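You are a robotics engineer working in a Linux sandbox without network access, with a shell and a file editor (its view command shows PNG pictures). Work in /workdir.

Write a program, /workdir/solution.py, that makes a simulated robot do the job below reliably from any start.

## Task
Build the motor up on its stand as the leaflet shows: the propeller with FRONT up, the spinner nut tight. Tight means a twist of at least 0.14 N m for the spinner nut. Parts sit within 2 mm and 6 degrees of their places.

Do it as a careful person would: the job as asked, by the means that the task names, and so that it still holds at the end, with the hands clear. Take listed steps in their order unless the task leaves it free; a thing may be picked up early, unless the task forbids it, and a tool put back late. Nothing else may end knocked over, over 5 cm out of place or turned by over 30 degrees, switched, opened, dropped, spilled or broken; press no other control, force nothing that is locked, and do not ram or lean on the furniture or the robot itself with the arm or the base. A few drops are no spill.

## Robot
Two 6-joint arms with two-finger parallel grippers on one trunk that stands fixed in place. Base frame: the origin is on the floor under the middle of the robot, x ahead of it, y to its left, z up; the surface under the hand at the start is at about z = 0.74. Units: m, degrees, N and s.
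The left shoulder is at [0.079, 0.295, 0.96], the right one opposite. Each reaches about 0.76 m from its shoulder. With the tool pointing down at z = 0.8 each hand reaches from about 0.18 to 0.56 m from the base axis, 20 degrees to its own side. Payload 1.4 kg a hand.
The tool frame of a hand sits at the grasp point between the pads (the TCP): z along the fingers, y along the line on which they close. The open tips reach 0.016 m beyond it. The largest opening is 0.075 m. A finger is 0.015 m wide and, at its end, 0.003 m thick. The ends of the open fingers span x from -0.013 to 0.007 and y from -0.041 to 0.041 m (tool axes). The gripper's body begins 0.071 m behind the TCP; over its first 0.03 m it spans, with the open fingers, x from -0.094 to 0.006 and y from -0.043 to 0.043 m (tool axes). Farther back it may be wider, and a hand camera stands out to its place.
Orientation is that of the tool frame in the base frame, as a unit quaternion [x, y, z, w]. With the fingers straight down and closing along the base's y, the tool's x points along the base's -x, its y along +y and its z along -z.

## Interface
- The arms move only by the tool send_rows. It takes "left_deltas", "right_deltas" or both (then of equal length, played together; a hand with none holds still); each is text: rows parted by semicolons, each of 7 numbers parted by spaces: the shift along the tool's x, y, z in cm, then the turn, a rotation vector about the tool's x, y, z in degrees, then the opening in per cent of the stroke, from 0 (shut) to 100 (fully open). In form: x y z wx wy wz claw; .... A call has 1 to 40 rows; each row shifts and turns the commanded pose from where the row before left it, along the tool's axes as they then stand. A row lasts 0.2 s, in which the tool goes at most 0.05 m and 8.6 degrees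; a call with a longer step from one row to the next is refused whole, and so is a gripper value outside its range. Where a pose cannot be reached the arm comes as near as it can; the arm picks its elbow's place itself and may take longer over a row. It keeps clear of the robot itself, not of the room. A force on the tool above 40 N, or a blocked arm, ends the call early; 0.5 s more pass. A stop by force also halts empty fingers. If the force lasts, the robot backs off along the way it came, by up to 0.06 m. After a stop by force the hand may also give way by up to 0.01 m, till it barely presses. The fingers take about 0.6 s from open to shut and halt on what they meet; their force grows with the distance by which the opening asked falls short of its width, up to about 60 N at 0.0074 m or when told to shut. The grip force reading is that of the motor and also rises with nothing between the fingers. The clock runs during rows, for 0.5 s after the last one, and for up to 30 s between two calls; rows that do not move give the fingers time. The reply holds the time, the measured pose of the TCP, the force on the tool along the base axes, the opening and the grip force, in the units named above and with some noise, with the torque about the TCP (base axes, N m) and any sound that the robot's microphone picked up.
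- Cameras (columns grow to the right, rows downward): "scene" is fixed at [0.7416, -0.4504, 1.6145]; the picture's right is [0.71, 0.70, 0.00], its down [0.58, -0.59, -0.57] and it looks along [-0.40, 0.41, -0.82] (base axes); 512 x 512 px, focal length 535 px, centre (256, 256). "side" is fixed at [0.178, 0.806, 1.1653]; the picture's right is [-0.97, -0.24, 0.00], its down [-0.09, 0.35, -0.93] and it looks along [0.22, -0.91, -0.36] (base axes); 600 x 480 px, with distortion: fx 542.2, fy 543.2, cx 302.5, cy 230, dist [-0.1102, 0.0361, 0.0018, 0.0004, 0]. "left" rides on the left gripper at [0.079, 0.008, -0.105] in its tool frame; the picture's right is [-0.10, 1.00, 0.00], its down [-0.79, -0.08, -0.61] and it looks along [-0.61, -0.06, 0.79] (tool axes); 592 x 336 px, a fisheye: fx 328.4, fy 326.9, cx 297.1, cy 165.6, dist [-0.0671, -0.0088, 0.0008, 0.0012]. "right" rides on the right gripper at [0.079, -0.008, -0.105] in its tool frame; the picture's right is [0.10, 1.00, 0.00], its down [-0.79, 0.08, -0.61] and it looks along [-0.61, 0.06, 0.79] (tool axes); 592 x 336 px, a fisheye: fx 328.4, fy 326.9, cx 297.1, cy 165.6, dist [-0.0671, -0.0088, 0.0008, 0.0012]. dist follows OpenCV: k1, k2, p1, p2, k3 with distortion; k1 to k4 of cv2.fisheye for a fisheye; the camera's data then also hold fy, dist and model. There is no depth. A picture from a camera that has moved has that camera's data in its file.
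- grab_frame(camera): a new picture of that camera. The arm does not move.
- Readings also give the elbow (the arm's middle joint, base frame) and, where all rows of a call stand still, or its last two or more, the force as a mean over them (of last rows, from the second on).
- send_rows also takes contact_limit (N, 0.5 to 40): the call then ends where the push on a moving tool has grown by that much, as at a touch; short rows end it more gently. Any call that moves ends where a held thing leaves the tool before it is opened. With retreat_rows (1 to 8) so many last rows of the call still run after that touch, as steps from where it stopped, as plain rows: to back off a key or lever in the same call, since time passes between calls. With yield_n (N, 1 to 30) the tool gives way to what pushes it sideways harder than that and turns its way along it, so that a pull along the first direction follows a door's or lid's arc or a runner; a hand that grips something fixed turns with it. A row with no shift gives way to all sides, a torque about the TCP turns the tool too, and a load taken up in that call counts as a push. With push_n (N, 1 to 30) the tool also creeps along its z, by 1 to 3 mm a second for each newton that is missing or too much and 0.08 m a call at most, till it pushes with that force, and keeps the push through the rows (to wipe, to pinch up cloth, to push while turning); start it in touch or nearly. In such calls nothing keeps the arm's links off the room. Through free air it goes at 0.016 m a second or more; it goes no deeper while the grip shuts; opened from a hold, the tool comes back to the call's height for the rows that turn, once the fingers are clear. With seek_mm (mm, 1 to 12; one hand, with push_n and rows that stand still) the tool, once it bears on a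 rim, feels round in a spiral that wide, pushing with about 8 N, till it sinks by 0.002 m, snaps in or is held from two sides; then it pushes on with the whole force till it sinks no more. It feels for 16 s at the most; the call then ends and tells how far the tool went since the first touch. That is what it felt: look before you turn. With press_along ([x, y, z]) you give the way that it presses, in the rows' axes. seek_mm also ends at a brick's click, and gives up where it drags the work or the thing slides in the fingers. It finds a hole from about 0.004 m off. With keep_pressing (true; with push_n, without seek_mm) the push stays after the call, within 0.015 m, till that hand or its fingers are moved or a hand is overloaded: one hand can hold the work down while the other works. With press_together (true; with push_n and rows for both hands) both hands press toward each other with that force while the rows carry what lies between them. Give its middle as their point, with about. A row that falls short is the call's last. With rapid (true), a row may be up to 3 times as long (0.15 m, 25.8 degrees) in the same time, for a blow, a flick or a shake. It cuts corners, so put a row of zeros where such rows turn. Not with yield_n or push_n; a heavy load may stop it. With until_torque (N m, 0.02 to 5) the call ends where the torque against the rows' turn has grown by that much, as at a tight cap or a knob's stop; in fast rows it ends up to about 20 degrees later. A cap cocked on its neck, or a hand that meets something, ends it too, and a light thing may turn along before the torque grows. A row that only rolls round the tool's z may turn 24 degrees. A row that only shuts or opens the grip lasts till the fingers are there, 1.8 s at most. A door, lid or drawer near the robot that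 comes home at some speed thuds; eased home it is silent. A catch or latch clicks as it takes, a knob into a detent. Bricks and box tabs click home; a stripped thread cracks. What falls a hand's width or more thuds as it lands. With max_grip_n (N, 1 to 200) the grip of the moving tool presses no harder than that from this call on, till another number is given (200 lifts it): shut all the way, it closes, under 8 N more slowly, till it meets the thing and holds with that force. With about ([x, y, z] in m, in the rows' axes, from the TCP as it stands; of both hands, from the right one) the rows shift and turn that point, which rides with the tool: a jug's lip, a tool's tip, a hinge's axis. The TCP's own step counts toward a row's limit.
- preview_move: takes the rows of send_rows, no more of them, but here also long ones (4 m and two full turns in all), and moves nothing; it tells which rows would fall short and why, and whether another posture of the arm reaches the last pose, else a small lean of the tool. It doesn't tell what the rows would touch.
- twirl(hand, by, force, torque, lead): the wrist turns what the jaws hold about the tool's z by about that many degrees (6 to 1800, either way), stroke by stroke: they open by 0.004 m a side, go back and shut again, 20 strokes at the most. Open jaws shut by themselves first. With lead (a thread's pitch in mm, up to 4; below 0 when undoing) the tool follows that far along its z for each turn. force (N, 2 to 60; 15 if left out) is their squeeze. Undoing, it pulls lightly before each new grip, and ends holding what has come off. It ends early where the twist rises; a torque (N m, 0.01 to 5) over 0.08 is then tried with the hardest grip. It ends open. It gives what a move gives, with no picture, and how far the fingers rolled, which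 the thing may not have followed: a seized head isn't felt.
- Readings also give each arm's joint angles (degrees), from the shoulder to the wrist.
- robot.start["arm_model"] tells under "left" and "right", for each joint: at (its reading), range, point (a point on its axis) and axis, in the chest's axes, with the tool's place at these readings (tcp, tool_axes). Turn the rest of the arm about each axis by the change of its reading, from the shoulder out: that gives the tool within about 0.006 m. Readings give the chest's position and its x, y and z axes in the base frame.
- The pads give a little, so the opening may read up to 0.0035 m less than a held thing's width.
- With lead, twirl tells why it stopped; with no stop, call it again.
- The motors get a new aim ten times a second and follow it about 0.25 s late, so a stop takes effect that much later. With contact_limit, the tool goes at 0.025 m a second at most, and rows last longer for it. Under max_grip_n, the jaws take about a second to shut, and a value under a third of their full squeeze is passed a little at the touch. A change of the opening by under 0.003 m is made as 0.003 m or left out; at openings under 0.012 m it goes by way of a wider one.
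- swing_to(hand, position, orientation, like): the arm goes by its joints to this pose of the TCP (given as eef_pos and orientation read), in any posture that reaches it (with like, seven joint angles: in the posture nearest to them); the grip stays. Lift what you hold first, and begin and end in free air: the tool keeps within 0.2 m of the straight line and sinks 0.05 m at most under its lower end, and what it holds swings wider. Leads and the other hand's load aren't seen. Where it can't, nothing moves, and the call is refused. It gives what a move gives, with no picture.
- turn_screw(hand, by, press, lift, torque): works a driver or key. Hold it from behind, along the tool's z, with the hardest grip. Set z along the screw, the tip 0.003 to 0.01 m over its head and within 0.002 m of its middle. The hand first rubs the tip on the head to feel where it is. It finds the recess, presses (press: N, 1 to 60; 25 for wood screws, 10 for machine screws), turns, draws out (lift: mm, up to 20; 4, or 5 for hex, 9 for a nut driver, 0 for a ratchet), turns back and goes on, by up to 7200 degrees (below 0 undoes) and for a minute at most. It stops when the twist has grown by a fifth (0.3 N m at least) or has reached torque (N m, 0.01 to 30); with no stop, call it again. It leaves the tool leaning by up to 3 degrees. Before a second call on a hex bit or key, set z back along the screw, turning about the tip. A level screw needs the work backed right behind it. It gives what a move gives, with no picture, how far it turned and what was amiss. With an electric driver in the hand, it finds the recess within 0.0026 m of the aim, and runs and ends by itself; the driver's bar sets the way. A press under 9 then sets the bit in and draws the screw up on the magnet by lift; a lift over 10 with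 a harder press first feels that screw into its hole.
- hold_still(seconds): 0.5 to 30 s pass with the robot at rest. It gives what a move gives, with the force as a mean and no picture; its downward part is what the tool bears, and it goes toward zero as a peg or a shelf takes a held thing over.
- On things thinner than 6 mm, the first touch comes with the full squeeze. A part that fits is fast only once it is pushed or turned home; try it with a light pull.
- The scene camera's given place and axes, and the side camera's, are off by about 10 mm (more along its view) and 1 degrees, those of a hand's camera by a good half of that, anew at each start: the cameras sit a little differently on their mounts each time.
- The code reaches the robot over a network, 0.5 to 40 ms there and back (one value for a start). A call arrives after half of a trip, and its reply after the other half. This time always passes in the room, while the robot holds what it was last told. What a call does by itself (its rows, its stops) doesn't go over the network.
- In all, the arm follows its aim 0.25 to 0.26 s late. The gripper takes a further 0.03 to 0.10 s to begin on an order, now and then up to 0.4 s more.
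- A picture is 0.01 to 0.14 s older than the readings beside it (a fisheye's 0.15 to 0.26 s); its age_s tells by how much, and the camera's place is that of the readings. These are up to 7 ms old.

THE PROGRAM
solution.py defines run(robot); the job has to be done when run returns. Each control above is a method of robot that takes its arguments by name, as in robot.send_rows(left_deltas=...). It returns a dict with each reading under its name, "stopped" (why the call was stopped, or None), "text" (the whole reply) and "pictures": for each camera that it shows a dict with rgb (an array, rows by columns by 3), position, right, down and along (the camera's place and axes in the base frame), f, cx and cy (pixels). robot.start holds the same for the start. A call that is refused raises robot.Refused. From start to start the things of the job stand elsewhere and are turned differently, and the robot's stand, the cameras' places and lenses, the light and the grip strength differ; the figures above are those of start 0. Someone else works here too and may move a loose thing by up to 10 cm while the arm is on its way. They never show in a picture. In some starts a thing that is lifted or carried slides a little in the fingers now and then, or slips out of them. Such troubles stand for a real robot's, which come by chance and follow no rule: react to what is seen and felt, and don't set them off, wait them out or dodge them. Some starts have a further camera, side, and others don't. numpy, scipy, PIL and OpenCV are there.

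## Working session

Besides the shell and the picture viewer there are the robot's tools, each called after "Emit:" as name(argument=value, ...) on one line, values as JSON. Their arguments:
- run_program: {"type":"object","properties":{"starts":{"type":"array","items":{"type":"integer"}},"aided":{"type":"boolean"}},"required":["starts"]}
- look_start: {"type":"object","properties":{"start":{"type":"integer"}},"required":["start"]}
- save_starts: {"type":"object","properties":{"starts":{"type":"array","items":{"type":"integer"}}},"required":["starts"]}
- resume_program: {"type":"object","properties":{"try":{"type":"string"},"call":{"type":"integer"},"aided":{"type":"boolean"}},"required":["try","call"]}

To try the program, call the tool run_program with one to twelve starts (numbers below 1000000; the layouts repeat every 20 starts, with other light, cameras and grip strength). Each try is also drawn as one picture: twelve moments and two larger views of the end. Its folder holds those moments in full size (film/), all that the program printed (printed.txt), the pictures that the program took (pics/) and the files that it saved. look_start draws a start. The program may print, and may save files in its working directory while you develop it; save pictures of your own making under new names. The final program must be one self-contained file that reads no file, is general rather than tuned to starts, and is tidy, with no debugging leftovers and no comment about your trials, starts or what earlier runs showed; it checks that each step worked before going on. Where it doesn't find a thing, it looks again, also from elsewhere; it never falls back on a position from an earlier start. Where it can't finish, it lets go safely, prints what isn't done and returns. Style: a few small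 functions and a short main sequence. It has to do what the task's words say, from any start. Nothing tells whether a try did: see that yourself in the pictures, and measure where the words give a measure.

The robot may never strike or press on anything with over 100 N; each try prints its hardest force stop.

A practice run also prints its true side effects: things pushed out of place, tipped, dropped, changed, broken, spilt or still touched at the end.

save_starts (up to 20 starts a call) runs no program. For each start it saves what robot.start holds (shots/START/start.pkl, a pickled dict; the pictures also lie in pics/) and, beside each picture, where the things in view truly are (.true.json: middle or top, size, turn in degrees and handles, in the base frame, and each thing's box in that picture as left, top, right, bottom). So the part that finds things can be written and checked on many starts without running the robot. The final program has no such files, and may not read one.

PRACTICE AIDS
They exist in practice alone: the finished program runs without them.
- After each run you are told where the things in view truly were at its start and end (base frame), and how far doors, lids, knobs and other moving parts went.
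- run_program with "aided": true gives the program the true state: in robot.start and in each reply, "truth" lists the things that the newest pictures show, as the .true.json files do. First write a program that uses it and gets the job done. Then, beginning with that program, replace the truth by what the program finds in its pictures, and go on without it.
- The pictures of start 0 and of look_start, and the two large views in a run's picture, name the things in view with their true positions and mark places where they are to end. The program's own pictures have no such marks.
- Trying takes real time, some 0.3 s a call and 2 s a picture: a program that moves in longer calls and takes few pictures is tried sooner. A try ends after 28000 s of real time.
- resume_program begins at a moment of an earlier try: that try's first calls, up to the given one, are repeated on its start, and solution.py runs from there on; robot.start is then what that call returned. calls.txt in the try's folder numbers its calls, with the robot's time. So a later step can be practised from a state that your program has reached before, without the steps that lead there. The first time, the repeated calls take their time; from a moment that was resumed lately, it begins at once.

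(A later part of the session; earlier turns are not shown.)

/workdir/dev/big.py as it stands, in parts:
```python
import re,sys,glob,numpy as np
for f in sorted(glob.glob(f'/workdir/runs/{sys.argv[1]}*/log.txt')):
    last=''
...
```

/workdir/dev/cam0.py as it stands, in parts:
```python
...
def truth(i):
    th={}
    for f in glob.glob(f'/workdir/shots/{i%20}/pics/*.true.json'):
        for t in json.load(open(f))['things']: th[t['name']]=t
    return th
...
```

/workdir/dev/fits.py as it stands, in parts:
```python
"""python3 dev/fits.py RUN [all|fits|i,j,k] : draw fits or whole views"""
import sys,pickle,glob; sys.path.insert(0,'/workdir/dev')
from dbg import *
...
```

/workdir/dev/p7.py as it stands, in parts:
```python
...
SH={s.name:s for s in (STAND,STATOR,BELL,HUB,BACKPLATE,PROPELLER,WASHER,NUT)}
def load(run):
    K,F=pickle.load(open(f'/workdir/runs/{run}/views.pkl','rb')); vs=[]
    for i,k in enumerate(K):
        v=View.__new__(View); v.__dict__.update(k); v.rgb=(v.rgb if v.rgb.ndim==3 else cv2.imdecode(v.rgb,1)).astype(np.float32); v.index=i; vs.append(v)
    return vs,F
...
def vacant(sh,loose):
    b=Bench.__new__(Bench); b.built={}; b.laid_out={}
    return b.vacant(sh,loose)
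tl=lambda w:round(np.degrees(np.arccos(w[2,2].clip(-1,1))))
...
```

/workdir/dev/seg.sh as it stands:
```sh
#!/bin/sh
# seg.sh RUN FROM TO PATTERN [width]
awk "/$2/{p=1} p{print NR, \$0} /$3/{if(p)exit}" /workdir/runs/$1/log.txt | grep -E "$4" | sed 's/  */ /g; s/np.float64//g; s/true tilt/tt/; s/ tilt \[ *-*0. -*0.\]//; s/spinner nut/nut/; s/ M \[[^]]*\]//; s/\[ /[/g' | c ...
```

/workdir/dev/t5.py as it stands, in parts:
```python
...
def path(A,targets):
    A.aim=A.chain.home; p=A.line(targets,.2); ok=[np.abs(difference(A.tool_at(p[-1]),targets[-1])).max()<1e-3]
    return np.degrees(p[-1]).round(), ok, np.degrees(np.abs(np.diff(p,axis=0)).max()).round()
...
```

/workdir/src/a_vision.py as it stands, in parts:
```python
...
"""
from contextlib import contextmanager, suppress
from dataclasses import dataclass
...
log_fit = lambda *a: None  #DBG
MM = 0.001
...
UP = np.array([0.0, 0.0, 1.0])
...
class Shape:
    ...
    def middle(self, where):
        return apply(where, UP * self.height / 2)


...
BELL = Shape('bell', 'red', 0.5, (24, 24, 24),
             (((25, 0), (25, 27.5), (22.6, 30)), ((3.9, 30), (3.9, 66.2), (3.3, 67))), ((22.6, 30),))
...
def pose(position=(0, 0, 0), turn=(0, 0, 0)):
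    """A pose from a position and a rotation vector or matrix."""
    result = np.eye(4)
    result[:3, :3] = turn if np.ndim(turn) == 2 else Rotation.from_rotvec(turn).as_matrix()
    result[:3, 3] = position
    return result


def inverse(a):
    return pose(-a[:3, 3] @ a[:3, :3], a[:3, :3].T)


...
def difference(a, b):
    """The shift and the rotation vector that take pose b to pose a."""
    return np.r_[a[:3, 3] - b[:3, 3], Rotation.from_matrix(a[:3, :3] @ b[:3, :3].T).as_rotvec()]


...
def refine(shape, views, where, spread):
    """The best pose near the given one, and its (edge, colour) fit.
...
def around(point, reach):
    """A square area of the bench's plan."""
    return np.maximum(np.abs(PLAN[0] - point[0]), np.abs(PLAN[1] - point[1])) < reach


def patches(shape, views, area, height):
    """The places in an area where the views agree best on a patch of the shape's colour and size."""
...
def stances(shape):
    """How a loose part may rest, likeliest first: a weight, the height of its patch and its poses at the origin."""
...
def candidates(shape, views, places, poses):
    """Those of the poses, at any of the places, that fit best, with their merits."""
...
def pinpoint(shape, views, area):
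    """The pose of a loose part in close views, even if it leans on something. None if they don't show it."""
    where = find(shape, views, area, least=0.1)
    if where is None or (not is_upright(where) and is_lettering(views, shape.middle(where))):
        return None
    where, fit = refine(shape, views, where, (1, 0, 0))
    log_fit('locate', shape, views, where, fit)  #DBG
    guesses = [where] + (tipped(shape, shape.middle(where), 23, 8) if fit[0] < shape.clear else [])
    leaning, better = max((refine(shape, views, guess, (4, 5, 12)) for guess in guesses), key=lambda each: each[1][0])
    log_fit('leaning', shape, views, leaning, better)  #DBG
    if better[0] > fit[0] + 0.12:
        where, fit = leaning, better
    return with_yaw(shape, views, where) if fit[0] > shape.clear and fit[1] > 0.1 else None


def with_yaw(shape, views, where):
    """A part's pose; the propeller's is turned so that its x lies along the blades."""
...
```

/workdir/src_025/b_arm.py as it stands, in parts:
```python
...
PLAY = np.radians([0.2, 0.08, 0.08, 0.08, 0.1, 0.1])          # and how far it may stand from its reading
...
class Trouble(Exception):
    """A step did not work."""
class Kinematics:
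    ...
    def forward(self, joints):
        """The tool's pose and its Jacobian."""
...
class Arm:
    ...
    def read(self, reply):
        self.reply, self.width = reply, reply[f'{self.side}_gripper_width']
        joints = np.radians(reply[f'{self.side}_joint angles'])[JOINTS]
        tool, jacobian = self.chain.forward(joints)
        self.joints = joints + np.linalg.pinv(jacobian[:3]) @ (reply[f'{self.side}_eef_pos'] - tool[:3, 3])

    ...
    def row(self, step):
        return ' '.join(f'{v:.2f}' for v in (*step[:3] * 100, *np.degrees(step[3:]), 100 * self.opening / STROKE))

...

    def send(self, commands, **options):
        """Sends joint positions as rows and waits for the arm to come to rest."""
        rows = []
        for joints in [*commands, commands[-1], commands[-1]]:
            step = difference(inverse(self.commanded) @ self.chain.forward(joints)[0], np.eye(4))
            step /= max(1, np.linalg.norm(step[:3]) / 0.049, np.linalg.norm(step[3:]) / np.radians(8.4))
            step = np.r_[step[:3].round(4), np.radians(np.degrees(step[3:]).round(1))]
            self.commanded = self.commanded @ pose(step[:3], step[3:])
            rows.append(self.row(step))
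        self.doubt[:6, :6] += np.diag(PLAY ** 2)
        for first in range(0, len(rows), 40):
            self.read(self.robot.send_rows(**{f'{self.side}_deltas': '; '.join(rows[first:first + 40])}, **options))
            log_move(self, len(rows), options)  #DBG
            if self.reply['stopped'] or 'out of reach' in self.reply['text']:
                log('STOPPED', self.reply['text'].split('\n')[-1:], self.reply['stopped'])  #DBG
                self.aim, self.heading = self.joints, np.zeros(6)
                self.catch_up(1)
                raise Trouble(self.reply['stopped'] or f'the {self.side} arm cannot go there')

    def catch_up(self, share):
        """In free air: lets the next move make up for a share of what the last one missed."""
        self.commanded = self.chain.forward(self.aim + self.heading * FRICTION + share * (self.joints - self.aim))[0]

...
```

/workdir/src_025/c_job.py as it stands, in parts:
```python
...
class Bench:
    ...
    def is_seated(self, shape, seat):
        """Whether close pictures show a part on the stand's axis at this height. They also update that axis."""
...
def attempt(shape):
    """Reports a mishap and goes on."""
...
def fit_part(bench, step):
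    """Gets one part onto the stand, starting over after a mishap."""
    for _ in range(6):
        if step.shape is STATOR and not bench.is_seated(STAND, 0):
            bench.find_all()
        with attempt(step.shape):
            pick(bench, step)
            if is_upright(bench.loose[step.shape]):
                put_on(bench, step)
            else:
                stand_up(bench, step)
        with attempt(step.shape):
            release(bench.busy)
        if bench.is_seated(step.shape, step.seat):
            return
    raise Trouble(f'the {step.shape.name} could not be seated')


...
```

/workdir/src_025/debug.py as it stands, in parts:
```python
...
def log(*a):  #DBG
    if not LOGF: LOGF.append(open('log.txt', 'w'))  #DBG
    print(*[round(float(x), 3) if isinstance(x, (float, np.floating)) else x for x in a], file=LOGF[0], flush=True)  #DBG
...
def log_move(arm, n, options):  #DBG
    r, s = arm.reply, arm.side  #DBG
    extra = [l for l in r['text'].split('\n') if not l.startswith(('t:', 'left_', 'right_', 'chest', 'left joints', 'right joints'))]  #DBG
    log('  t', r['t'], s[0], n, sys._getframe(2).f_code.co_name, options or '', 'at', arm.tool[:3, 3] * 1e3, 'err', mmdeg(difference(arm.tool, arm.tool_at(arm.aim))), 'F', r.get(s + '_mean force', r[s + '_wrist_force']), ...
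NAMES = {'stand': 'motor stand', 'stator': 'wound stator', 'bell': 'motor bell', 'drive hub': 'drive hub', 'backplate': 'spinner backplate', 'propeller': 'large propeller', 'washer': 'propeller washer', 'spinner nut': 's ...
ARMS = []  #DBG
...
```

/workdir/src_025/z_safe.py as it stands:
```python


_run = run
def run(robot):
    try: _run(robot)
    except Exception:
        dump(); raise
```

```bash
cd /workdir; export OMP_NUM_THREADS=1; cat > /tmp/t.py <<'E'
import sys; sys.path.insert(0,'/workdir/dev')
from p7 import *
vs,F=load('025_start52')
loose={SH[n]:w for t,n,i,w,f in F[:200] if t=='survey' and i[0]==4}
for s,w in loose.items(): print(s.name,w[:3,3]*1e3)
views=vs[22:24]
for c in ([.4618,.3171],[.4744,.321]):
    area=around(c,.04)&vacant(BELL,loose)
    for wt,h,poses in stances(BELL):
        P=patches(BELL,views,area,h)
        print(c,h,(P[:,:2]*1e3).tolist(),[((BELL.middle(w)*1e3).round().tolist(),tl(w),round(m,2)) for w,m in candidates(BELL,views,P,poses)])
print(vs[23].truth['motor bell'])
E
python3 /tmp/t.py; python3 dev/fits.py 025_start52 22-23
```

```text
propeller [ 445.32 -335.04   12.  ]
stand [ 360.2  -100.03    0.  ]
bell [474.4  320.98   0.  ]
backplate [ 320.07 -290.14   12.  ]
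stator [477.04 -29.91   0.  ]
drive hub [320.21  90.22  12.  ]
washer [ 320.47 -370.17   12.  ]
spinner nut [435.12 230.31   0.  ]
[0.4618, 0.3171] 0.024 [[471.0, 318.00000000000006]] [([473.0, 322.0, 15.0], 0, np.float64(0.27))]
[0.4618, 0.3171] 0.012 [[477.0, 318.00000000000006]] [([481.0, 321.0, 3.0], 0, np.float64(0.27))]
[0.4618, 0.3171] 0.015 [[474.0, 318.00000000000006]] [([474.0, 321.0, 15.0], 24, np.float64(0.48)), ([474.0, 321.0, 15.0], 24, np.float64(0.48)), ([474.0, 321.0, 15.0], 24, np.float64(0.48)), ([474.0, 321.0, 15.0], 24, np.float64(0.48))]
[0.4618, 0.3171] 0.025 [[471.0, 318.00000000000006]] [([467.0, 313.0, 25.0], 104, np.float64(0.29)), ([470.0, 319.0, 25.0], 131, np.float64(0.27)), ([470.0, 322.0, 25.0], 139, np.float64(0.25)), ([469.0, 323.0, 25.0], 137, np.float64(0.27))]
[0.4618, 0.3171] 0.013000000000000001 [[477.0, 318.00000000000006]] [([475.0, 320.0, 13.0], 118, np.float64(0.39)), ([476.0, 321.0, 13.0], 137, np.float64(0.38)), ([474.0, 318.0, 13.0], 112, np.float64(0.35)), ([475.0, 321.0, 13.0], 104, np.float64(0.29))]
[0.4744, 0.321] 0.024 [[471.0, 318.00000000000006]] [([473.0, 322.0, 15.0], 0, np.float64(0.27))]
[0.4744, 0.321] 0.012 [[477.0, 318.00000000000006]] [([481.0, 321.0, 3.0], 0, np.float64(0.27))]
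[0.4744, 0.321] 0.015 [[474.0, 318.00000000000006]] [([474.0, 321.0, 15.0], 24, np.float64(0.48)), ([474.0, 321.0, 15.0], 24, np.float64(0.48)), ([474.0, 321.0, 15.0], 24, np.float64(0.48)), ([474.0, 321.0, 15.0], 24, np.float64(0.48))]
[0.4744, 0.321] 0.025 [[471.0, 318.00000000000006]] [([467.0, 313.0, 25.0], 104, np.float64(0.29)), ([470.0, 319.0, 25.0], 131, np.float64(0.27)), ([470.0, 322.0, 25.0], 139, np.float64(0.25)), ([469.0, 323.0, 25.0], 137, np.float64(0.27))]
[0.4744, 0.321] 0.013000000000000001 [[477.0, 318.00000000000006]] [([475.0, 320.0, 13.0], 118, np.float64(0.39)), ([476.0, 321.0, 13.0], 137, np.float64(0.38)), ([474.0, 318.0, 13.0], 112, np.float64(0.35)), ([475.0, 321.0, 13.0], 104, np.float64(0.29))]
{'name': 'motor bell', 'centre': [0.483, 0.363, 0.781], 'size': [0.05, 0.05, 0.067], 'yaw': 162.0, 'tilt': 24, 'foot_top_z': [0.737, 0.825]}
```

View /workdir/view/a.png

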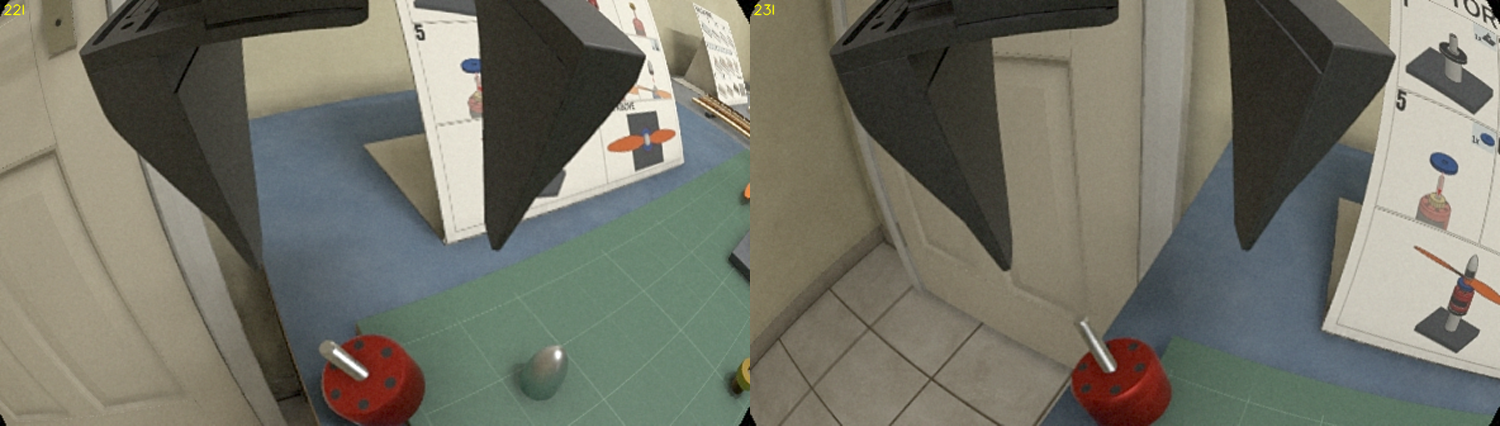

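```bash
cd /workdir; python3 - <<'E'
p='src/a_vision.py'; s=open(p).read()
old=s[s.index("    guesses = [where]"):s.index("    return with_yaw(shape, views, where) if fit[0] > shape.clear")]
new='''    free, better = refine(shape, views, where, (4, 5, 12))
    log_fit('leaning', shape, views, free, better)  #DBG
    if better[0] > fit[0] + (0.12 if np.allclose(where[:3, 2], UP) else 0.03):
        where, fit = free, better
'''
s=s.replace(old,new)
open(p,'w').write(s)
E
dev/build.sh c_job.py z_safe.py; export OMP_NUM_THREADS=1
(python3 dev/p7.py bell 025_start52 022_start12 024_start56 025_start41; python3 dev/p7.py stator 024_start43 | head -2 ) > /tmp/o1 2>&1 &
(python3 dev/p7.py backplate 023_start31;  python3 dev/p7.py nut 024_start50 022_start16; python3 dev/p7.py survey 025_start52 022_start12 024_start43:34) > /tmp/o2 2>&1; wait; cat /tmp/o1 /tmp/o2
```

```text
02552 22 (array([ 2, -1, -3]), 24, 25) U15:0.48 L13:0.39 [0.48 0.62] [0.68 0.63] 14s
02552 52 (array([ 2, -1, -4]), 24, 25) U15:0.46 L13:0.38 [0.46 0.61] [0.69 0.57] 14s
02552 82 (array([ 2,  0, -2]), 24, 25) U15:0.55 L25:0.33 L13:0.41 [0.56 0.63] [0.7  0.61] 14s
02552 112 (array([ 3, -1, -5]), 24, 25) U15:0.46 L13:0.36 [0.46 0.6 ] [0.67 0.58] 12s
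02552 142 (array([ 1,  0, -1]), 24, 25) U15:0.55 L25:0.32 L13:0.4 [0.56 0.61] [0.7 0.6] 11s
02552 172 (array([ 1,  0, -1]), 24, 25) U15:0.54 L25:0.32 L13:0.41 [0.55 0.63] [0.71 0.6 ] 12s
02212 21 (array([ 0,  0, -2]), 24, 24) U15:0.56 U3:0.3 L25:0.34 L13:0.4 [0.57 0.69] [0.67 0.64] 11s
02456 35 (array([0, 0, 0]), 0, 0) U15:0.75 U3:0.42 L25:0.4 L13:0.42 [0.8  0.66] [0.81 0.66] 12s
02456 45 (array([ 1,  0, -2]), 24, 24) U15:0.56 U3:0.4 L15:0.31 L25:0.35 L13:0.41 [0.56 0.69] [0.75 0.67] 15s
02541 22 (array([0, 0, 0]), 0, 0) U15:0.69 L13:0.47 [0.7  0.85] [0.71 0.84] 9s
02443 14 (array([0, 0, 0]), 0, 0) U11:0.51 L20:0.31 L8:0.35 [0.54 0.47] [0.55 0.46] 10s
02443 22 (array([ 0, -1,  0]), 27, 26) U11:0.35 [0.39 0.25] [0.48 0.26] 11s
Traceback (most recent call last):
  File "/workdir/dev/p7.py", line 41, in <module>
    print(run[:3]+run[9:],idx[0],'None' if r is None else (*err(sh,r,views[-1],off),tl(r)),' '.join(f"{'L' if l else 'U'}{z}:{m}" for (l,z),m in B.items()),*[L[k][1].round(2) for k in ('locate','leaning') if k in L],f'{time.time()-t0:.0f}s',flush=True)
    ~~~~~^^^^^^^^^^^^^^^^^^^^^^^^^^^^^^^^^^^^^^^^^^^^^^^^^^^^^^^^^^^^^^^^^^^^^^^^^^^^^^^^^^^^^^^^^^^^^^^^^^^^^^^^^^^^^^^^^^^^^^^^^^^^^^^^^^^^^^^^^^^^^^^^^^^^^^^^^^^^^^^^^^^^^^^^^^^^^^^^^^^^^^^^^^^^^^^^^^^^^^^^^^^^^^^^^^^^^^^^^^^^^^^^^^^^^^^^^^^^^^^^^^^
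BrokenPipeError: [Errno 32] Broken pipe
Exception ignored on flushing sys.stdout:
BrokenPipeError: [Errno 32] Broken pipe
02331 60 (array([0, 0, 0]), 0, 0) U14:0.81 U2:0.42 [0.81 1.  ] [0.81 1.  ] 5s
02331 67 (array([0, 0, 0]), 39, 39) U14:0.75 [0.75 0.94] [0.78 0.94] 5s
02450 84 (array([0, 0, 0]), 0, 0) U18:0.54 L13:0.4 L1:0.36 [0.61 0.35] [0.61 0.35] 7s
02450 90 (array([0, 0, 1]), 99, 98) U18:0.52 U6:0.36 L13:0.73 L1:0.54 [0.76 0.78] [0.77 0.78] 5s
02450 95 (array([-1, -1,  1]), 99, 99) U18:0.51 U6:0.31 L13:0.69 L1:0.51 [0.71 0.77] [0.71 0.78] 6s
02450 103 (array([ 0, -1,  1]), 99, 102) U18:0.5 L18:0.49 L13:0.68 L1:0.47 [0.7  0.77] [0.69 0.77] 5s
02450 110 (array([0, 0, 0]), 0, 0) U18:0.55 L13:0.37 L1:0.37 [0.62 0.34] [0.63 0.34] 4s
02216 60 (array([-1,  0,  0]), 0, 0) U18:0.53 L13:0.37 L1:0.34 [0.6 0.3] [0.6 0.3] 6s
025_start52 bell [-1 -7  4] tilt 0/24 39s
022_start12 bell [-2 -8  4] tilt 0/24 39s
024_start43:34 stator [1 0 0] tilt 89/90 79s
```

```bash
cd /workdir; grep -h -i "out of reach" runs/02[2-5]*/log.txt | cut -c1-520 | tail -8; grep -c -i "out of reach" runs/02[2-5]*/log.txt | grep -v ':0'; dev/seg.sh 025_start41 "GRIP spinner" "zzzz" "." 170 | tail -32
```

```text
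  t 631.4 r 5 move  at [216.84 -23.28 343.8 ] err [ 8.32 10.41 51.63 -4.97  3.89  0.73] F [-4.9, -3.5, -6.0] M [0.04, -0.06, -0.08] w 16.0 0.0 ['right hand out of reach, approached as far as the arm can: row 2 (row 2: joint 4 at its end (1 is at the shoulder); short by 0.004 m and 1.0 degrees)']
  t 632.5 r 13 move  at [220.12 -19.41 316.26] err [-141.76   29.87  110.26    9.43   -5.13   38.91] F [0.6, 0.0, 1.1] M [0.01, 0.03, 0.07] w 16.0 0.1 ['right hand out of reach, approached as far as the arm can: row 3 (row 3: joint 4 at its end (1 is at the shoulder); short by 0.013 m and 6.0 degrees)']
  t 646.8 r 24 move  at [  33.05 -194.36  268.08] err [-276.82  128.7    62.08    5.41  -14.12  129.79] F [1.5, 2.3, -0.5] M [0.05, 0.06, 0.04] w 74.5 0.1 ['right hand out of reach, approached as far as the arm can: row 5 (row 5: joint 4 at its end (1 is at the shoulder); short by 0.016 m and 2.0 degrees)']
  t 655.8 l 24 move  at [224.54 -10.43  61.99] err [-2.02  1.63 26.8  -1.14 -0.45 -0.13] F [-2.4, 6.9, 1.1] M [-0.05, -0.03, 0.05] w 49.0 0.1 ["left hand out of reach, approached as far as the arm can: row 22 (row 22: the arm would meet the robot's body; short by 0.024 m and 0.0 degrees)"]
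  t 659.5 l 13 wiggle  at [226.35  -9.01  61.7 ] err [-0.29 -0.3   0.09 -0.   -0.06 -0.12] F [0.9, -0.4, 0.9] M [0.0, 0.0, 0.0] w 49.0 0.1 ["left hand out of reach, approached as far as the arm can: row 1 (row 1: the arm would meet the robot's body; short by 0.015 m and 1.0 degrees)"]
  t 988.2 l 29 move  at [376.81 -43.8  194.28] err [  74.65 -406.34  -11.72  -35.07  -38.25  -83.03] F [-1.1, 2.6, -1.7] M [-0.08, -0.03, -0.08] w 74.9 0.1 ['left hand out of reach, approached as far as the arm can: row 9 (row 9: the arm would meet the other arm; short by 0.002 m and 5.0 degrees)']
  t 658.7 l 3 grip  at [454.12 -44.34 143.69] err [-1.49  0.69 -0.45  0.21  0.14 -0.03] F [-3.68, 3.19, -1.3] M [-0.06, 0.01, 0.0] w 40.9 0.0 ["left hand out of reach, approached as far as the arm can: row 1 (row 1: the arm can't take that pose from this posture; short by 0.0 m and 3.0 degrees)"]
  t 660.0 l 6 move  at [459.75 -48.7  204.67] err [ 3.96 -3.22  0.31  1.28  1.64  0.15] F [2.7, -2.9, -0.3] M [0.12, 0.03, -0.01] w 40.9 0.1 ["left hand out of reach, approached as far as the arm can: row 3 (row 3: the arm can't take that pose from this posture; short by 0.003 m and 0.0 degrees)"]
runs/022_start12/log.txt:2
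runs/022_start14/log.txt:2
runs/022_start16/log.txt:6
runs/022_start19/log.txt:1
runs/022_start5/log.txt:21
runs/022_start7/log.txt:1
runs/025_start41/log.txt:2
517 t 621.0 l 20 move at [455.31 -44.28 184.42] err [-0.57 1.33 -0.56 0.21 0.36 -0.04] F [-7.13, 6.41, -2.74] w 24.8 53.8 
518 t 624.0 l 12 wiggle at [455.12 -43.73 165.29] err [-0.38 1.55 -1.7 0.46 0.43 0.11] F [0.35, 0.45, -0.86] w 24.8 54.3 
519 grid left (1536, (0.96)) miss [1.43 2.91 0.57 0. 0.05 0.26] sd [0.57 0.39 0.38]
520 view 78
521 FIT assumed nut [78] [461.8 -45.4 146.8] fit [0.71 -0.25] ERR [-1.2 0.6 0.8] tt 1 yaw -127.0
522 FIT carried nut [78] [461.8 -45.4 146.4] fit [0.75 -0.25] ERR [-1.2 0.6 0.4] tt 1 yaw -127.0
523 SLID nut -0.338 24.8
524 t 627.2 l 12 wiggle at [454.83 -44.5 145.07] err [-1.06 1.11 -4.25 0.27 0.36 -0.06] F [-5.02, 4.03, -3.63] w 24.8 53.9 
525 t 630.0 l 11 wiggle at [454.82 -44.82 145.86] err [-1.07 0.79 -3.46 0.52 0.28 0.18] F [2.01, -1.48, -2.14] w 24.8 53.5 
526 t 632.7 l 11 wiggle at [455.33 -44.92 146.03] err [-0.56 0.69 -3.29 0.53 0.49 0.08] F [-5.89, 5.15, -4.48] w 24.8 54.0 
527 t 635.4 l 11 wiggle at [455.22 -44.41 146.47] err [-0.67 1.21 -2.85 0.34 0.31 -0.01] F [-3.02, 2.89, -4.13] w 24.8 54.4 
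528 t 638.2 l 11 wiggle at [455.4 -44.4 149.2] err [-0.49 1.21 -0.12 0.14 0.24 -0.01] F [3.13, -2.71, -1.32] w 24.8 53.8 
529 t 640.9 l 11 wiggle at [454.52 -44.81 146.38] err [-1.38 0.81 -2.94 0.16 0.32 -0.01] F [1.78, -1.15, -2.35] w 24.8 54.2 
530 t 643.6 l 11 wiggle at [454.89 -44.4 148.51] err [-1. 1.21 -0.81 0.18 0.13 -0.03] F [-1.65, 1.73, -3.78] w 24.8 54.0 
531 t 646.4 l 11 wiggle at [454.38 -45.32 149.9 ] err [-1.51 0.29 0.58 0.11 0.2 0.05] F [-0.29, 0.53, -3.07] w 24.8 53.7 
532 t 649.1 l 11 wiggle at [455.33 -44.51 145.55] err [-0.56 1.1 -3.77 0.47 0.41 0.11] F [-1.28, 1.26, -3.54] w 24.8 53.6 
533 grid left (1479, (0.95)) miss [-0.37 -0.9 -0.85 0.07 0.07 -0.14] sd [0.54 0.35 0.29]
534 view 79
535 land 1.211 0.768 [-0.69 -0.48 -0.73]
536 t 651.7 l 10 land at [454.81 -46.06 143.67] err [0.54 -0.65 7.34 -0.45 -0.55 0.14] F [-2.74, 2.49, -1.12] w 24.8 53.8 
537 ENTER nut [-0.22 -1.03 -1.73]
538 t 654.6 l 12 wiggle at [455.61 -45.03 144.14] err [-0.27 0.58 -0.18 0.19 0.23 -0.08] F [-1.04, 0.65, -1.29] w 24.8 53.7 
539 DOWN [-0.68 0.25 -0.22]
540 t 657.4 l 11 wiggle at [455.3 -44.93 144.55] err [-0.3 0.1 0.41 -0.07 -0.08 -0.01] F [-2.89, 2.61, -4.61] w 24.8 53.9 
541 t 658.7 l 3 grip at [454.12 -44.34 143.69] err [-1.49 0.69 -0.45 0.21 0.14 -0.03] F [-3.68, 3.19, -1.3] w 40.9 0.0 ["left hand out of reach, approached as far as the 
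542 STOPPED ['chest axes: [[1.0, 0.0, 0.0], [0.0, 1.0, 0.0], [0.0, 0.0, 1.0]]'] None
543 TROUBLE the left arm cannot go there (array([0.46, -0.05, 0.12]), 1, -127.0)
544 t 660.0 l 6 move at [459.75 -48.7 204.67] err [3.96 -3.22 0.31 1.28 1.64 0.15] F [2.7, -2.9, -0.3] w 40.9 0.1 ["left hand out of reach, approached as far as the arm c
545 STOPPED ['chest axes: [[1.0, 0.0, 0.0], [0.0, 1.0, 0.0], [0.0, 0.0, 1.0]]'] None
546 TROUBLE the left arm cannot go there
547 t 664.0 l 17 move at [292.64 364.37 204.6 ] err [0.84 0.31 -1.39 -1.46 -1.08 0.49] F [-2.52, -0.77, -0.64] w 40.9 0.0 
548 t 665.6 r 5 move at [313.64 -327.8 207.72] err [-1.66 -0.46 1.72 0. -0.09 -0.14] F [3.57, -0.7, 1.22] w 74.5 0.2 
```

```bash
cd /workdir; python3 - <<'E'
p='src/b_arm.py'; s=open(p).read()
old=s[s.index("    def send(self"):s.index("    def catch_up")]
new='''    def row_to(self, joints):
        """The next row toward these joint positions."""
        step = difference(inverse(self.commanded) @ self.chain.forward(joints)[0], np.eye(4))
        step /= max(1, np.linalg.norm(step[:3]) / 0.049, np.linalg.norm(step[3:]) / np.radians(8.4))
        step = np.r_[step[:3].round(4), np.radians(np.degrees(step[3:]).round(1))]
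        self.commanded = self.commanded @ pose(step[:3], step[3:])
        return self.row(step)

    def send(self, commands, **options):
        """Sends joint positions as rows and waits for the arm to come to rest. A row or two may fall short."""
        commands, shortfalls = [*commands, commands[-1], commands[-1]], 0
        self.doubt[:6, :6] += np.diag(PLAY ** 2)
        while commands:
            rows = '; '.join(self.row_to(joints) for joints in commands[:40])
            self.read(self.robot.send_rows(**{f'{self.side}_deltas': rows}, **options))
            log_move(self, len(commands), options)  #DBG
            short = re.search(r'out of reach\\D*(\\d+)', self.reply['text'])
            commands = commands[max(1, int(short[1])) if short else 40:]
            if short or self.reply['stopped']:
                log('STOPPED', short, self.reply['stopped'])  #DBG
                self.commanded, shortfalls = self.chain.forward(self.joints)[0], shortfalls + 1
            if self.reply['stopped'] or (shortfalls > 2 and self.miss > 15 * MM):
                self.aim, self.heading = self.joints, np.zeros(6)
                raise Trouble(self.reply['stopped'] or f'the {self.side} arm cannot go there')

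'''
s=s.replace(old,new); open(p,'w').write(s)
p='src/a_vision.py'; s=open(p).read()
s=s.replace("from contextlib import","import re\nfrom contextlib import"); open(p,'w').write(s)
p='src/c_job.py'; s=open(p).read()
s=s.replace('''        if bench.is_seated(step.shape, step.seat):
            return
''','''        with attempt(step.shape):
            if bench.is_seated(step.shape, step.seat):
                return
''')
open(p,'w').write(s)
E
dev/build.sh c_job.py z_safe.py; grep -h -o "out of reach[^(]*(row [0-9]*: [a-z ']*" runs/0*/log.txt | sed 's/[0-9]\+/N/g' | sort | uniq -c; cat runs/025_start13/printed.txt | tail; ls runs/025_start13
```

```text
      5 out of reach, approached as far as the arm can: row N (row N: joint 
      2 out of reach, approached as far as the arm can: row N (row N: the arm can't take that pose from this posture
      6 out of reach, approached as far as the arm can: row N (row N: the arm would meet the other arm
     22 out of reach, approached as far as the arm can: row N (row N: the arm would meet the robot's body
With the bell: it has moved
Done: the motor is built up and its nut is tight.
calls.txt
film
film.png
log.txt
pics
printed.txt
solution.py
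views.pkl
```

Emit:
run_program(starts=[60,61,62,63,65,70,72,74,76,79,81,92], aided=false)

```text
start 60: the program ran to its end; ended at 2826 s after 1089 calls; force stops 0; side effects: none; picture: runs/026_start60/film.png
truly, at the start (base frame, m): wound stator middle [0.404, 0.335, 0.763], turned -24.0 degrees; motor bell middle [0.52, 0.202, 0.785], turned -134.0 degrees; drive hub middle [0.328, 0.125, 0.768], turned -90.0 degrees; spinner backplate middle [0.328, -0.255, 0.766], turned -90.0 degrees; large propeller middle [0.453, -0.3, 0.769], turned -90.0 degrees; propeller washer middle [0.328, -0.335, 0.766], turned -90.0 degrees; spinner nut middle [0.443, 0.265, 0.77], turned -90.0 degrees; motor stand middle [0.368, -0.065, 0.794], turned -90.0 degrees; motor board middle [0.358, -0.065, 0.755], turned -90.0 degrees; motor leaflet middle [0.676, -0.104, 0.873], turned -96.0 degrees
truly, at the end (base frame, m): wound stator middle [0.367, -0.066, 0.821], turned -79.0 degrees; motor bell middle [0.366, -0.066, 0.844], turned -172.0 degrees; drive hub middle [0.367, -0.066, 0.845], turned -91.0 degrees; spinner backplate middle [0.367, -0.066, 0.851], turned -108.0 degrees; large propeller middle [0.366, -0.067, 0.859], turned -11.0 degrees; propeller washer middle [0.366, -0.067, 0.867], turned -56.0 degrees; spinner nut middle [0.366, -0.066, 0.887], turned -135.0 degrees; motor stand middle [0.367, -0.066, 0.794], turned -90.0 degrees; motor board middle [0.359, -0.064, 0.755], turned -90.0 degrees; trailing edge strip middle [0.58, -0.578, 0.755], turned 6.0 degrees; top spar middle [0.583, -0.63, 0.756], turned 0.0 degrees
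truly, parts that move: spares box inner wall turns from 90 (shut) to 0 (open) degrees: -0 at the start, -0 to -0 on the way, -0 at the end; spares box wall top turns from 90 (shut) to 0 (open) degrees: -0 at the start, -0 to -0 on the way, -0 at the end
With the spinner nut: it does not get tight
With the spinner nut: it does not get tight
Done: the motor is built up and its nut is tight.

start 61: the program ran to its end; ended at 1252 s after 528 calls; force stops 0; side effects: none; picture: runs/026_start61/film.png
truly, at the start (base frame, m): wound stator middle [0.523, 0.344, 0.763], turned 13.0 degrees; motor bell middle [0.604, 0.054, 0.785], turned -163.0 degrees; drive hub middle [0.428, 0.125, 0.768], turned -90.0 degrees; spinner backplate middle [0.428, -0.255, 0.766], turned -90.0 degrees; large propeller middle [0.553, -0.3, 0.769], turned -90.0 degrees; propeller washer middle [0.428, -0.335, 0.766], turned -90.0 degrees; spinner nut middle [0.543, 0.265, 0.77], turned -90.0 degrees
truly, at the end (base frame, m): wound stator middle [0.468, -0.064, 0.821], turned -33.0 degrees; motor bell middle [0.468, -0.065, 0.844], turned 178.0 degrees; drive hub middle [0.468, -0.064, 0.845], turned -106.0 degrees; spinner backplate middle [0.467, -0.064, 0.851], turned -67.0 degrees; large propeller middle [0.468, -0.065, 0.859], turned 174.0 degrees; propeller washer middle [0.468, -0.065, 0.867], turned -91.0 degrees; spinner nut middle [0.468, -0.065, 0.887], turned 151.0 degrees; motor stand middle [0.468, -0.065, 0.794], turned -90.0 degrees; motor board middle [0.458, -0.065, 0.755], turned -90.0 degrees
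truly, parts that move: spares box front wall turns from 90 (shut) to 0 (open) degrees: -0 at the start, -0 to -0 on the way, -0 at the end; spares box wall top turns from 90 (shut) to 0 (open) degrees: -0 at the start, -0 to -0 on the way, -0 at the end; spares box inner wall turns from 90 (shut) to 0 (open) degrees: -0 at the start, -0 to -0 on the way, -0 at the end
With the spinner nut: stopped in row 10 (left hand): the held thing left the tool; the commanded pose is now the measured one
Done: the motor is built up and its nut is tight.

start 62: the program ran to its end; ended at 1029 s after 438 calls; force stops 0; side effects: none; picture: runs/026_start62/film.png
truly, at the start (base frame, m): wound stator middle [0.349, 0.179, 0.763], turned -164.0 degrees; motor bell middle [0.506, 0.141, 0.785], turned -21.0 degrees; drive hub middle [0.328, 0.125, 0.768], turned -90.0 degrees; spinner backplate middle [0.328, -0.255, 0.766], turned -90.0 degrees; large propeller middle [0.453, -0.3, 0.769], turned -90.0 degrees; propeller washer middle [0.328, -0.335, 0.766], turned -90.0 degrees; spinner nut middle [0.443, 0.265, 0.77], turned -90.0 degrees; motor stand middle [0.368, -0.065, 0.794], turned -90.0 degrees; motor board middle [0.358, -0.065, 0.755], turned -90.0 degrees; motor leaflet middle [0.676, -0.087, 0.873], turned -92.0 degrees
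truly, at the end (base frame, m): wound stator middle [0.368, -0.065, 0.821], turned -146.0 degrees; motor bell middle [0.368, -0.065, 0.844], turned -52.0 degrees; drive hub middle [0.367, -0.066, 0.845], turned -92.0 degrees; spinner backplate middle [0.367, -0.066, 0.851], turned -108.0 degrees; large propeller middle [0.367, -0.065, 0.859], turned -11.0 degrees; propeller washer middle [0.367, -0.065, 0.867], turned -44.0 degrees; spinner nut middle [0.368, -0.065, 0.887], turned -136.0 degrees; motor stand middle [0.368, -0.065, 0.794], turned -90.0 degrees; motor board middle [0.358, -0.065, 0.755], turned -90.0 degrees; trailing edge strip middle [0.58, -0.578, 0.755], turned 6.0 degrees; top spar middle [0.583, -0.63, 0.756], turned 0.0 degrees; motor leaflet middle [0.676, -0.087, 0.873], turned -92.0 degrees
With the spinner nut: it has moved
Done: the motor is built up and its nut is tight.

start 63: the program ran to its end; ended at 1051 s after 432 calls; force stops 0; side effects: none; picture: runs/026_start63/film.png
truly, at the start (base frame, m): wound stator middle [0.563, 0.305, 0.763], turned -179.0 degrees; motor bell middle [0.38, 0.227, 0.785], turned -170.0 degrees; drive hub middle [0.378, 0.125, 0.768], turned -90.0 degrees; spinner backplate middle [0.378, -0.255, 0.766], turned -90.0 degrees; large propeller middle [0.503, -0.3, 0.769], turned -90.0 degrees; propeller washer middle [0.378, -0.335, 0.766], turned -90.0 degrees; spinner nut middle [0.478, 0.275, 0.77], turned 120.0 degrees; motor stand middle [0.418, -0.065, 0.794], turned -90.0 degrees; motor board middle [0.408, -0.065, 0.755], turned -90.0 degrees
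truly, at the end (base frame, m): wound stator middle [0.418, -0.065, 0.821], turned 135.0 degrees; motor bell middle [0.418, -0.065, 0.844], turned 158.0 degrees; drive hub middle [0.418, -0.065, 0.845], turned -109.0 degrees; spinner backplate middle [0.418, -0.065, 0.851], turned -64.0 degrees; large propeller middle [0.418, -0.066, 0.859], turned -8.0 degrees; propeller washer middle [0.418, -0.066, 0.867], turned -90.0 degrees; spinner nut middle [0.418, -0.065, 0.887], turned 79.0 degrees; motor stand middle [0.418, -0.065, 0.794], turned -90.0 degrees; motor board middle [0.408, -0.065, 0.755], turned -90.0 degrees; trailing edge strip middle [0.63, -0.578, 0.755], turned 6.0 degrees
Done: the motor is built up and its nut is tight.

start 65: the program ran to its end; ended at 354 s after 147 calls; force stops 0; side effects: none; picture: runs/026_start65/film.png
truly, at the start (base frame, m): wound stator middle [0.286, 0.235, 0.763], turned -80.0 degrees; motor bell middle [0.256, -0.049, 0.785], turned -73.0 degrees; drive hub middle [0.328, 0.125, 0.768], turned -90.0 degrees; spinner backplate middle [0.328, -0.255, 0.766], turned -90.0 degrees; large propeller middle [0.453, -0.3, 0.769], turned -90.0 degrees; propeller washer middle [0.328, -0.335, 0.766], turned -90.0 degrees; spinner nut middle [0.443, 0.265, 0.77], turned -90.0 degrees; motor stand middle [0.368, -0.065, 0.794], turned -90.0 degrees; motor board middle [0.358, -0.065, 0.755], turned -90.0 degrees; motor leaflet middle [0.66, -0.129, 0.873], turned -90.0 degrees
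truly, at the end (base frame, m): wound stator middle [0.368, -0.065, 0.821], turned -56.0 degrees; motor bell middle [0.256, -0.049, 0.785], turned -73.0 degrees; drive hub middle [0.328, 0.125, 0.768], turned -90.0 degrees; spinner backplate middle [0.328, -0.255, 0.766], turned -90.0 degrees; large propeller middle [0.453, -0.3, 0.769], turned -90.0 degrees; propeller washer middle [0.328, -0.335, 0.766], turned -90.0 degrees; spinner nut middle [0.443, 0.265, 0.77], turned -90.0 degrees; motor stand middle [0.368, -0.065, 0.794], turned -90.0 degrees; motor board middle [0.358, -0.065, 0.755], turned -90.0 degrees; trailing edge strip middle [0.58, -0.578, 0.755], turned 6.0 degrees; motor leaflet middle [0.66, -0.129, 0.873], turned -90.0 degrees; top spar middle [0.583, -0.63, 0.756], turned 0.0 degrees
With the bell: no hand can get at it
With the bell: no hand can get at it
With the bell: no hand can get at it
With the bell: no hand can get at it
With the bell: no hand can get at it
With the bell: no hand can get at it
Not done: the bell could not be seated. Parts not fitted: bell, drive hub, backplate, propeller, washer, spinner nut. The nut is not tight.

start 70: the program ran to its end; ended at 1036 s after 436 calls; force stops 0; side effects: none; picture: runs/026_start70/film.png
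truly, at the start (base frame, m): wound stator middle [0.45, 0.223, 0.763], turned -54.0 degrees; motor bell middle [0.332, 0.406, 0.785], turned -132.0 degrees; drive hub middle [0.328, 0.275, 0.768], turned -90.0 degrees; spinner backplate middle [0.328, -0.105, 0.766], turned -90.0 degrees; large propeller middle [0.453, -0.15, 0.769], turned -90.0 degrees; propeller washer middle [0.328, -0.185, 0.766], turned -90.0 degrees; spinner nut middle [0.443, 0.415, 0.77], turned -90.0 degrees; motor stand middle [0.368, 0.085, 0.794], turned -90.0 degrees; motor board middle [0.358, 0.085, 0.755], turned -90.0 degrees; motor leaflet middle [0.665, 0.009, 0.873], turned -87.0 degrees
truly, at the end (base frame, m): wound stator middle [0.368, 0.086, 0.821], turned -77.0 degrees; motor bell middle [0.369, 0.085, 0.844], turned 138.0 degrees; drive hub middle [0.369, 0.085, 0.845], turned -75.0 degrees; spinner backplate middle [0.369, 0.085, 0.851], turned -90.0 degrees; large propeller middle [0.368, 0.086, 0.859], turned -163.0 degrees; propeller washer middle [0.368, 0.086, 0.867], turned -127.0 degrees; spinner nut middle [0.369, 0.085, 0.887], turned -143.0 degrees; motor stand middle [0.368, 0.086, 0.794], turned -90.0 degrees; motor board middle [0.358, 0.085, 0.755], turned -90.0 degrees; trailing edge strip middle [0.58, -0.428, 0.755], turned 6.0 degrees; top spar middle [0.583, -0.48, 0.756], turned 0.0 degrees; leading edge dowel middle [0.583, -0.514, 0.756], turned 0.0 degrees; rear spar middle [0.582, -0.546, 0.757], turned 0.0 degrees; main spar middle [0.582, -0.578, 0.759], turned 0.0 degrees
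Done: the motor is built up and its nut is tight.

start 72: the program ran to its end; ended at 1119 s after 466 calls; force stops 0; side effects: none; picture: runs/026_start72/film.png
truly, at the start (base frame, m): wound stator middle [0.485, 0.005, 0.763], turned 147.0 degrees; motor bell middle [0.484, 0.363, 0.781], turned 162.0 degrees; drive hub middle [0.328, 0.125, 0.768], turned -90.0 degrees; spinner backplate middle [0.328, -0.255, 0.766], turned -90.0 degrees; large propeller middle [0.453, -0.3, 0.769], turned -90.0 degrees; propeller washer middle [0.328, -0.335, 0.766], turned -90.0 degrees; spinner nut middle [0.443, 0.265, 0.77], turned -90.0 degrees; motor stand middle [0.368, -0.065, 0.794], turned -90.0 degrees; motor board middle [0.358, -0.065, 0.755], turned -90.0 degrees
truly, at the end (base frame, m): wound stator middle [0.368, -0.066, 0.821], turned 131.0 degrees; motor bell middle [0.368, -0.066, 0.844], turned 26.0 degrees; drive hub middle [0.368, -0.065, 0.845], turned -94.0 degrees; spinner backplate middle [0.368, -0.066, 0.851], turned -111.0 degrees; large propeller middle [0.368, -0.066, 0.859], turned -10.0 degrees; propeller washer middle [0.367, -0.066, 0.867], turned -43.0 degrees; spinner nut middle [0.368, -0.066, 0.887], turned -136.0 degrees; motor stand middle [0.368, -0.065, 0.794], turned -90.0 degrees; motor board middle [0.358, -0.065, 0.755], turned -90.0 degrees; trailing edge strip middle [0.58, -0.578, 0.755], turned 6.0 degrees; top spar middle [0.583, -0.63, 0.756], turned 0.0 degrees
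Done: the motor is built up and its nut is tight.

start 74: the program ran to its end; ended at 1865 s after 813 calls; force stops 0; side effects: none; picture: runs/026_start74/film.png
truly, at the start (base frame, m): wound stator middle [0.495, 0.058, 0.763], turned -39.0 degrees; motor bell middle [0.341, 0.274, 0.785], turned 49.0 degrees; drive hub middle [0.328, 0.175, 0.768], turned -90.0 degrees; spinner backplate middle [0.328, -0.205, 0.766], turned -90.0 degrees; large propeller middle [0.453, -0.25, 0.769], turned -90.0 degrees; propeller washer middle [0.328, -0.285, 0.766], turned -90.0 degrees; spinner nut middle [0.455, 0.352, 0.77], turned 132.0 degrees; motor stand middle [0.368, -0.015, 0.794], turned -90.0 degrees; motor board middle [0.358, -0.015, 0.755], turned -90.0 degrees; motor leaflet middle [0.666, -0.102, 0.873], turned -87.0 degrees
truly, at the end (base frame, m): wound stator middle [0.361, -0.002, 0.821], turned -57.0 degrees; motor bell middle [0.361, -0.002, 0.844], turned 54.0 degrees; drive hub middle [0.361, -0.003, 0.845], turned -79.0 degrees; spinner backplate middle [0.361, -0.003, 0.851], turned -94.0 degrees; large propeller middle [0.361, -0.003, 0.859], turned -179.0 degrees; propeller washer middle [0.361, -0.003, 0.867], turned -77.0 degrees; spinner nut middle [0.361, -0.002, 0.887], turned 78.0 degrees; motor board middle [0.358, -0.019, 0.755], turned -90.0 degrees; trailing edge strip middle [0.58, -0.528, 0.755], turned 6.0 degrees; motor stand middle [0.361, -0.002, 0.794], turned -90.0 degrees; top spar middle [0.583, -0.58, 0.756], turned 0.0 degrees; leading edge dowel middle [0.583, -0.614, 0.756], turned 0.0 degrees
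With the spinner nut: it does not get tight
With the spinner nut: the fingers missed it
With the spinner nut: stopped in row 1 (right hand): the held thing left the tool; the commanded pose is now the measured one
Not done: the spinner nut is not tight. Parts not fitted: none. The nut is not tight.

start 76: the program ran to its end; ended at 1034 s after 421 calls; force stops 0; side effects: none; picture: runs/026_start76/film.png
truly, at the start (base frame, m): wound stator middle [0.268, 0.342, 0.763], turned 119.0 degrees; motor bell middle [0.415, 0.296, 0.785], turned 50.0 degrees; drive hub middle [0.328, 0.225, 0.768], turned -90.0 degrees; spinner backplate middle [0.328, -0.155, 0.766], turned -90.0 degrees; large propeller middle [0.453, -0.2, 0.769], turned -90.0 degrees; propeller washer middle [0.328, -0.235, 0.766], turned -90.0 degrees; spinner nut middle [0.429, 0.386, 0.77], turned 47.0 degrees; motor stand middle [0.368, 0.035, 0.794], turned -90.0 degrees; motor board middle [0.358, 0.035, 0.755], turned -90.0 degrees; motor leaflet middle [0.688, 0.079, 0.873], turned -85.0 degrees
truly, at the end (base frame, m): wound stator middle [0.368, 0.035, 0.821], turned -10.0 degrees; motor bell middle [0.368, 0.035, 0.844], turned 10.0 degrees; drive hub middle [0.368, 0.034, 0.845], turned -85.0 degrees; spinner backplate middle [0.368, 0.034, 0.851], turned -100.0 degrees; large propeller middle [0.368, 0.035, 0.859], turned -172.0 degrees; propeller washer middle [0.368, 0.034, 0.867], turned -139.0 degrees; spinner nut middle [0.368, 0.035, 0.887], turned -7.0 degrees; trailing edge strip middle [0.58, -0.478, 0.755], turned 6.0 degrees; motor stand middle [0.368, 0.034, 0.794], turned -90.0 degrees; motor board middle [0.358, 0.035, 0.755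], turned -90.0 degrees; top spar middle [0.583, -0.53, 0.756], turned 0.0 degrees; leading edge dowel middle [0.583, -0.564, 0.756], turned 0.0 degrees; rear spar middle [0.581, -0.596, 0.757], turned 0.0 degrees; main spar middle [0.581, -0.628, 0.759], turned 0.0 degrees
Done: the motor is built up and its nut is tight.

start 79: the program ran to its end; ended at 1085 s after 456 calls; force stops 0; side effects: none; picture: runs/026_start79/film.png
truly, at the start (base frame, m): wound stator middle [0.375, 0.248, 0.763], turned 52.0 degrees; motor bell middle [0.449, 0.12, 0.785], turned 18.0 degrees; drive hub middle [0.378, 0.075, 0.768], turned -90.0 degrees; spinner backplate middle [0.378, -0.305, 0.766], turned -90.0 degrees; large propeller middle [0.503, -0.35, 0.769], turned -90.0 degrees; propeller washer middle [0.378, -0.385, 0.766], turned -90.0 degrees; spinner nut middle [0.493, 0.215, 0.77], turned -90.0 degrees; motor stand middle [0.418, -0.115, 0.794], turned -90.0 degrees; motor board middle [0.408, -0.115, 0.755], turned -90.0 degrees
truly, at the end (base frame, m): wound stator middle [0.418, -0.115, 0.821], turned 89.0 degrees; motor bell middle [0.418, -0.115, 0.844], turned -8.0 degrees; drive hub middle [0.418, -0.115, 0.845], turned -106.0 degrees; spinner backplate middle [0.418, -0.115, 0.851], turned -61.0 degrees; large propeller middle [0.418, -0.115, 0.859], turned -16.0 degrees; propeller washer middle [0.418, -0.115, 0.867], turned -92.0 degrees; spinner nut middle [0.418, -0.115, 0.887], turned -129.0 degrees; motor stand middle [0.418, -0.115, 0.794], turned -90.0 degrees; motor board middle [0.408, -0.115, 0.755], turned -90.0 degrees
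truly, parts that move: spares box inner wall turns from 90 (shut) to 0 (open) degrees: -0 at the start, -0 to -0 on the way, -0 at the end; spares box wall top turns from 90 (shut) to 0 (open) degrees: -0 at the start, -0 to -0 on the way, -0 at the end
With the stator: it has moved
Done: the motor is built up and its nut is tight.

start 81: the program ran to its end; ended at 994 s after 427 calls; force stops 0; side effects: none; picture: runs/026_start81/film.png
truly, at the start (base frame, m): wound stator middle [0.523, 0.344, 0.763], turned 13.0 degrees; motor bell middle [0.604, 0.054, 0.785], turned -163.0 degrees; drive hub middle [0.428, 0.125, 0.768], turned -90.0 degrees; spinner backplate middle [0.428, -0.255, 0.766], turned -90.0 degrees; large propeller middle [0.553, -0.3, 0.769], turned -90.0 degrees; propeller washer middle [0.428, -0.335, 0.766], turned -90.0 degrees; spinner nut middle [0.543, 0.265, 0.77], turned -90.0 degrees; motor stand middle [0.468, -0.065, 0.794], turned -90.0 degrees; motor board middle [0.458, -0.065, 0.755], turned -90.0 degrees
truly, at the end (base frame, m): wound stator middle [0.468, -0.065, 0.821], turned -34.0 degrees; motor bell middle [0.468, -0.064, 0.844], turned 179.0 degrees; drive hub middle [0.469, -0.065, 0.845], turned -106.0 degrees; spinner backplate middle [0.469, -0.065, 0.851], turned -67.0 degrees; large propeller middle [0.468, -0.065, 0.859], turned -8.0 degrees; propeller washer middle [0.468, -0.064, 0.867], turned -91.0 degrees; spinner nut middle [0.468, -0.064, 0.887], turned -128.0 degrees; motor stand middle [0.468, -0.064, 0.794], turned -90.0 degrees; motor board middle [0.458, -0.065, 0.755], turned -90.0 degrees
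Done: the motor is built up and its nut is tight.

start 92: the program ran to its end; ended at 2953 s after 1143 calls; force stops 0; side effects: none; picture: runs/026_start92/film.png
truly, at the start (base frame, m): wound stator middle [0.485, 0.005, 0.763], turned 147.0 degrees; motor bell middle [0.483, 0.363, 0.781], turned 162.0 degrees; drive hub middle [0.328, 0.125, 0.768], turned -90.0 degrees; spinner backplate middle [0.328, -0.255, 0.766], turned -90.0 degrees; large propeller middle [0.453, -0.3, 0.769], turned -90.0 degrees; propeller washer middle [0.328, -0.335, 0.766], turned -90.0 degrees; spinner nut middle [0.443, 0.265, 0.77], turned -90.0 degrees; motor stand middle [0.368, -0.065, 0.794], turned -90.0 degrees; motor board middle [0.358, -0.065, 0.755], turned -90.0 degrees; trailing edge strip middle [0.58, -0.578, 0.755], turned 6.0 degrees; motor leaflet middle [0.679, 0.036, 0.873], turned -91.0 degrees; top spar middle [0.583, -0.63, 0.756], turned 0.0 degrees; leading edge dowel middle [0.583, -0.664, 0.756], turned 0.0 degrees; rear spar middle [0.582, -0.696, 0.757], turned 0.0 degrees
truly, at the end (base frame, m): wound stator middle [0.371, -0.066, 0.821], turned 129.0 degrees; motor bell middle [0.371, -0.066, 0.844], turned 24.0 degrees; drive hub middle [0.371, -0.066, 0.845], turned -95.0 degrees; spinner backplate middle [0.371, -0.066, 0.851], turned -111.0 degrees; large propeller middle [0.371, -0.067, 0.859], turned -11.0 degrees; propeller washer middle [0.371, -0.067, 0.867], turned -46.0 degrees; spinner nut middle [0.371, -0.066, 0.887], turned -140.0 degrees; motor stand middle [0.371, -0.066, 0.794], turned -90.0 degrees; motor board middle [0.358, -0.063, 0.755], turned -90.0 degrees; trailing edge strip middle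 [0.58, -0.578, 0.755], turned 6.0 degrees; top spar middle [0.583, -0.63, 0.756], turned 0.0 degrees
truly, parts that move: spares box front wall turns from 90 (shut) to 0 (open) degrees: -0 at the start, -0 to -0 on the way, -0 at the end; spares box wall top turns from 90 (shut) to 0 (open) degrees: -0 at the start, -0 to -0 on the way, -0 at the end; spares box inner wall turns from 90 (shut) to 0 (open) degrees: -0 at the start, -0 to -0 on the way, -0 at the end; spares box right front ear turns from 90 (shut) to 0 (open) degrees: -0 at the start, -0 to -0 on the way, -0 at the end
With the spinner nut: it does not get tight
With the spinner nut: it does not get tight
Done: the motor is built up and its nut is tight.
```

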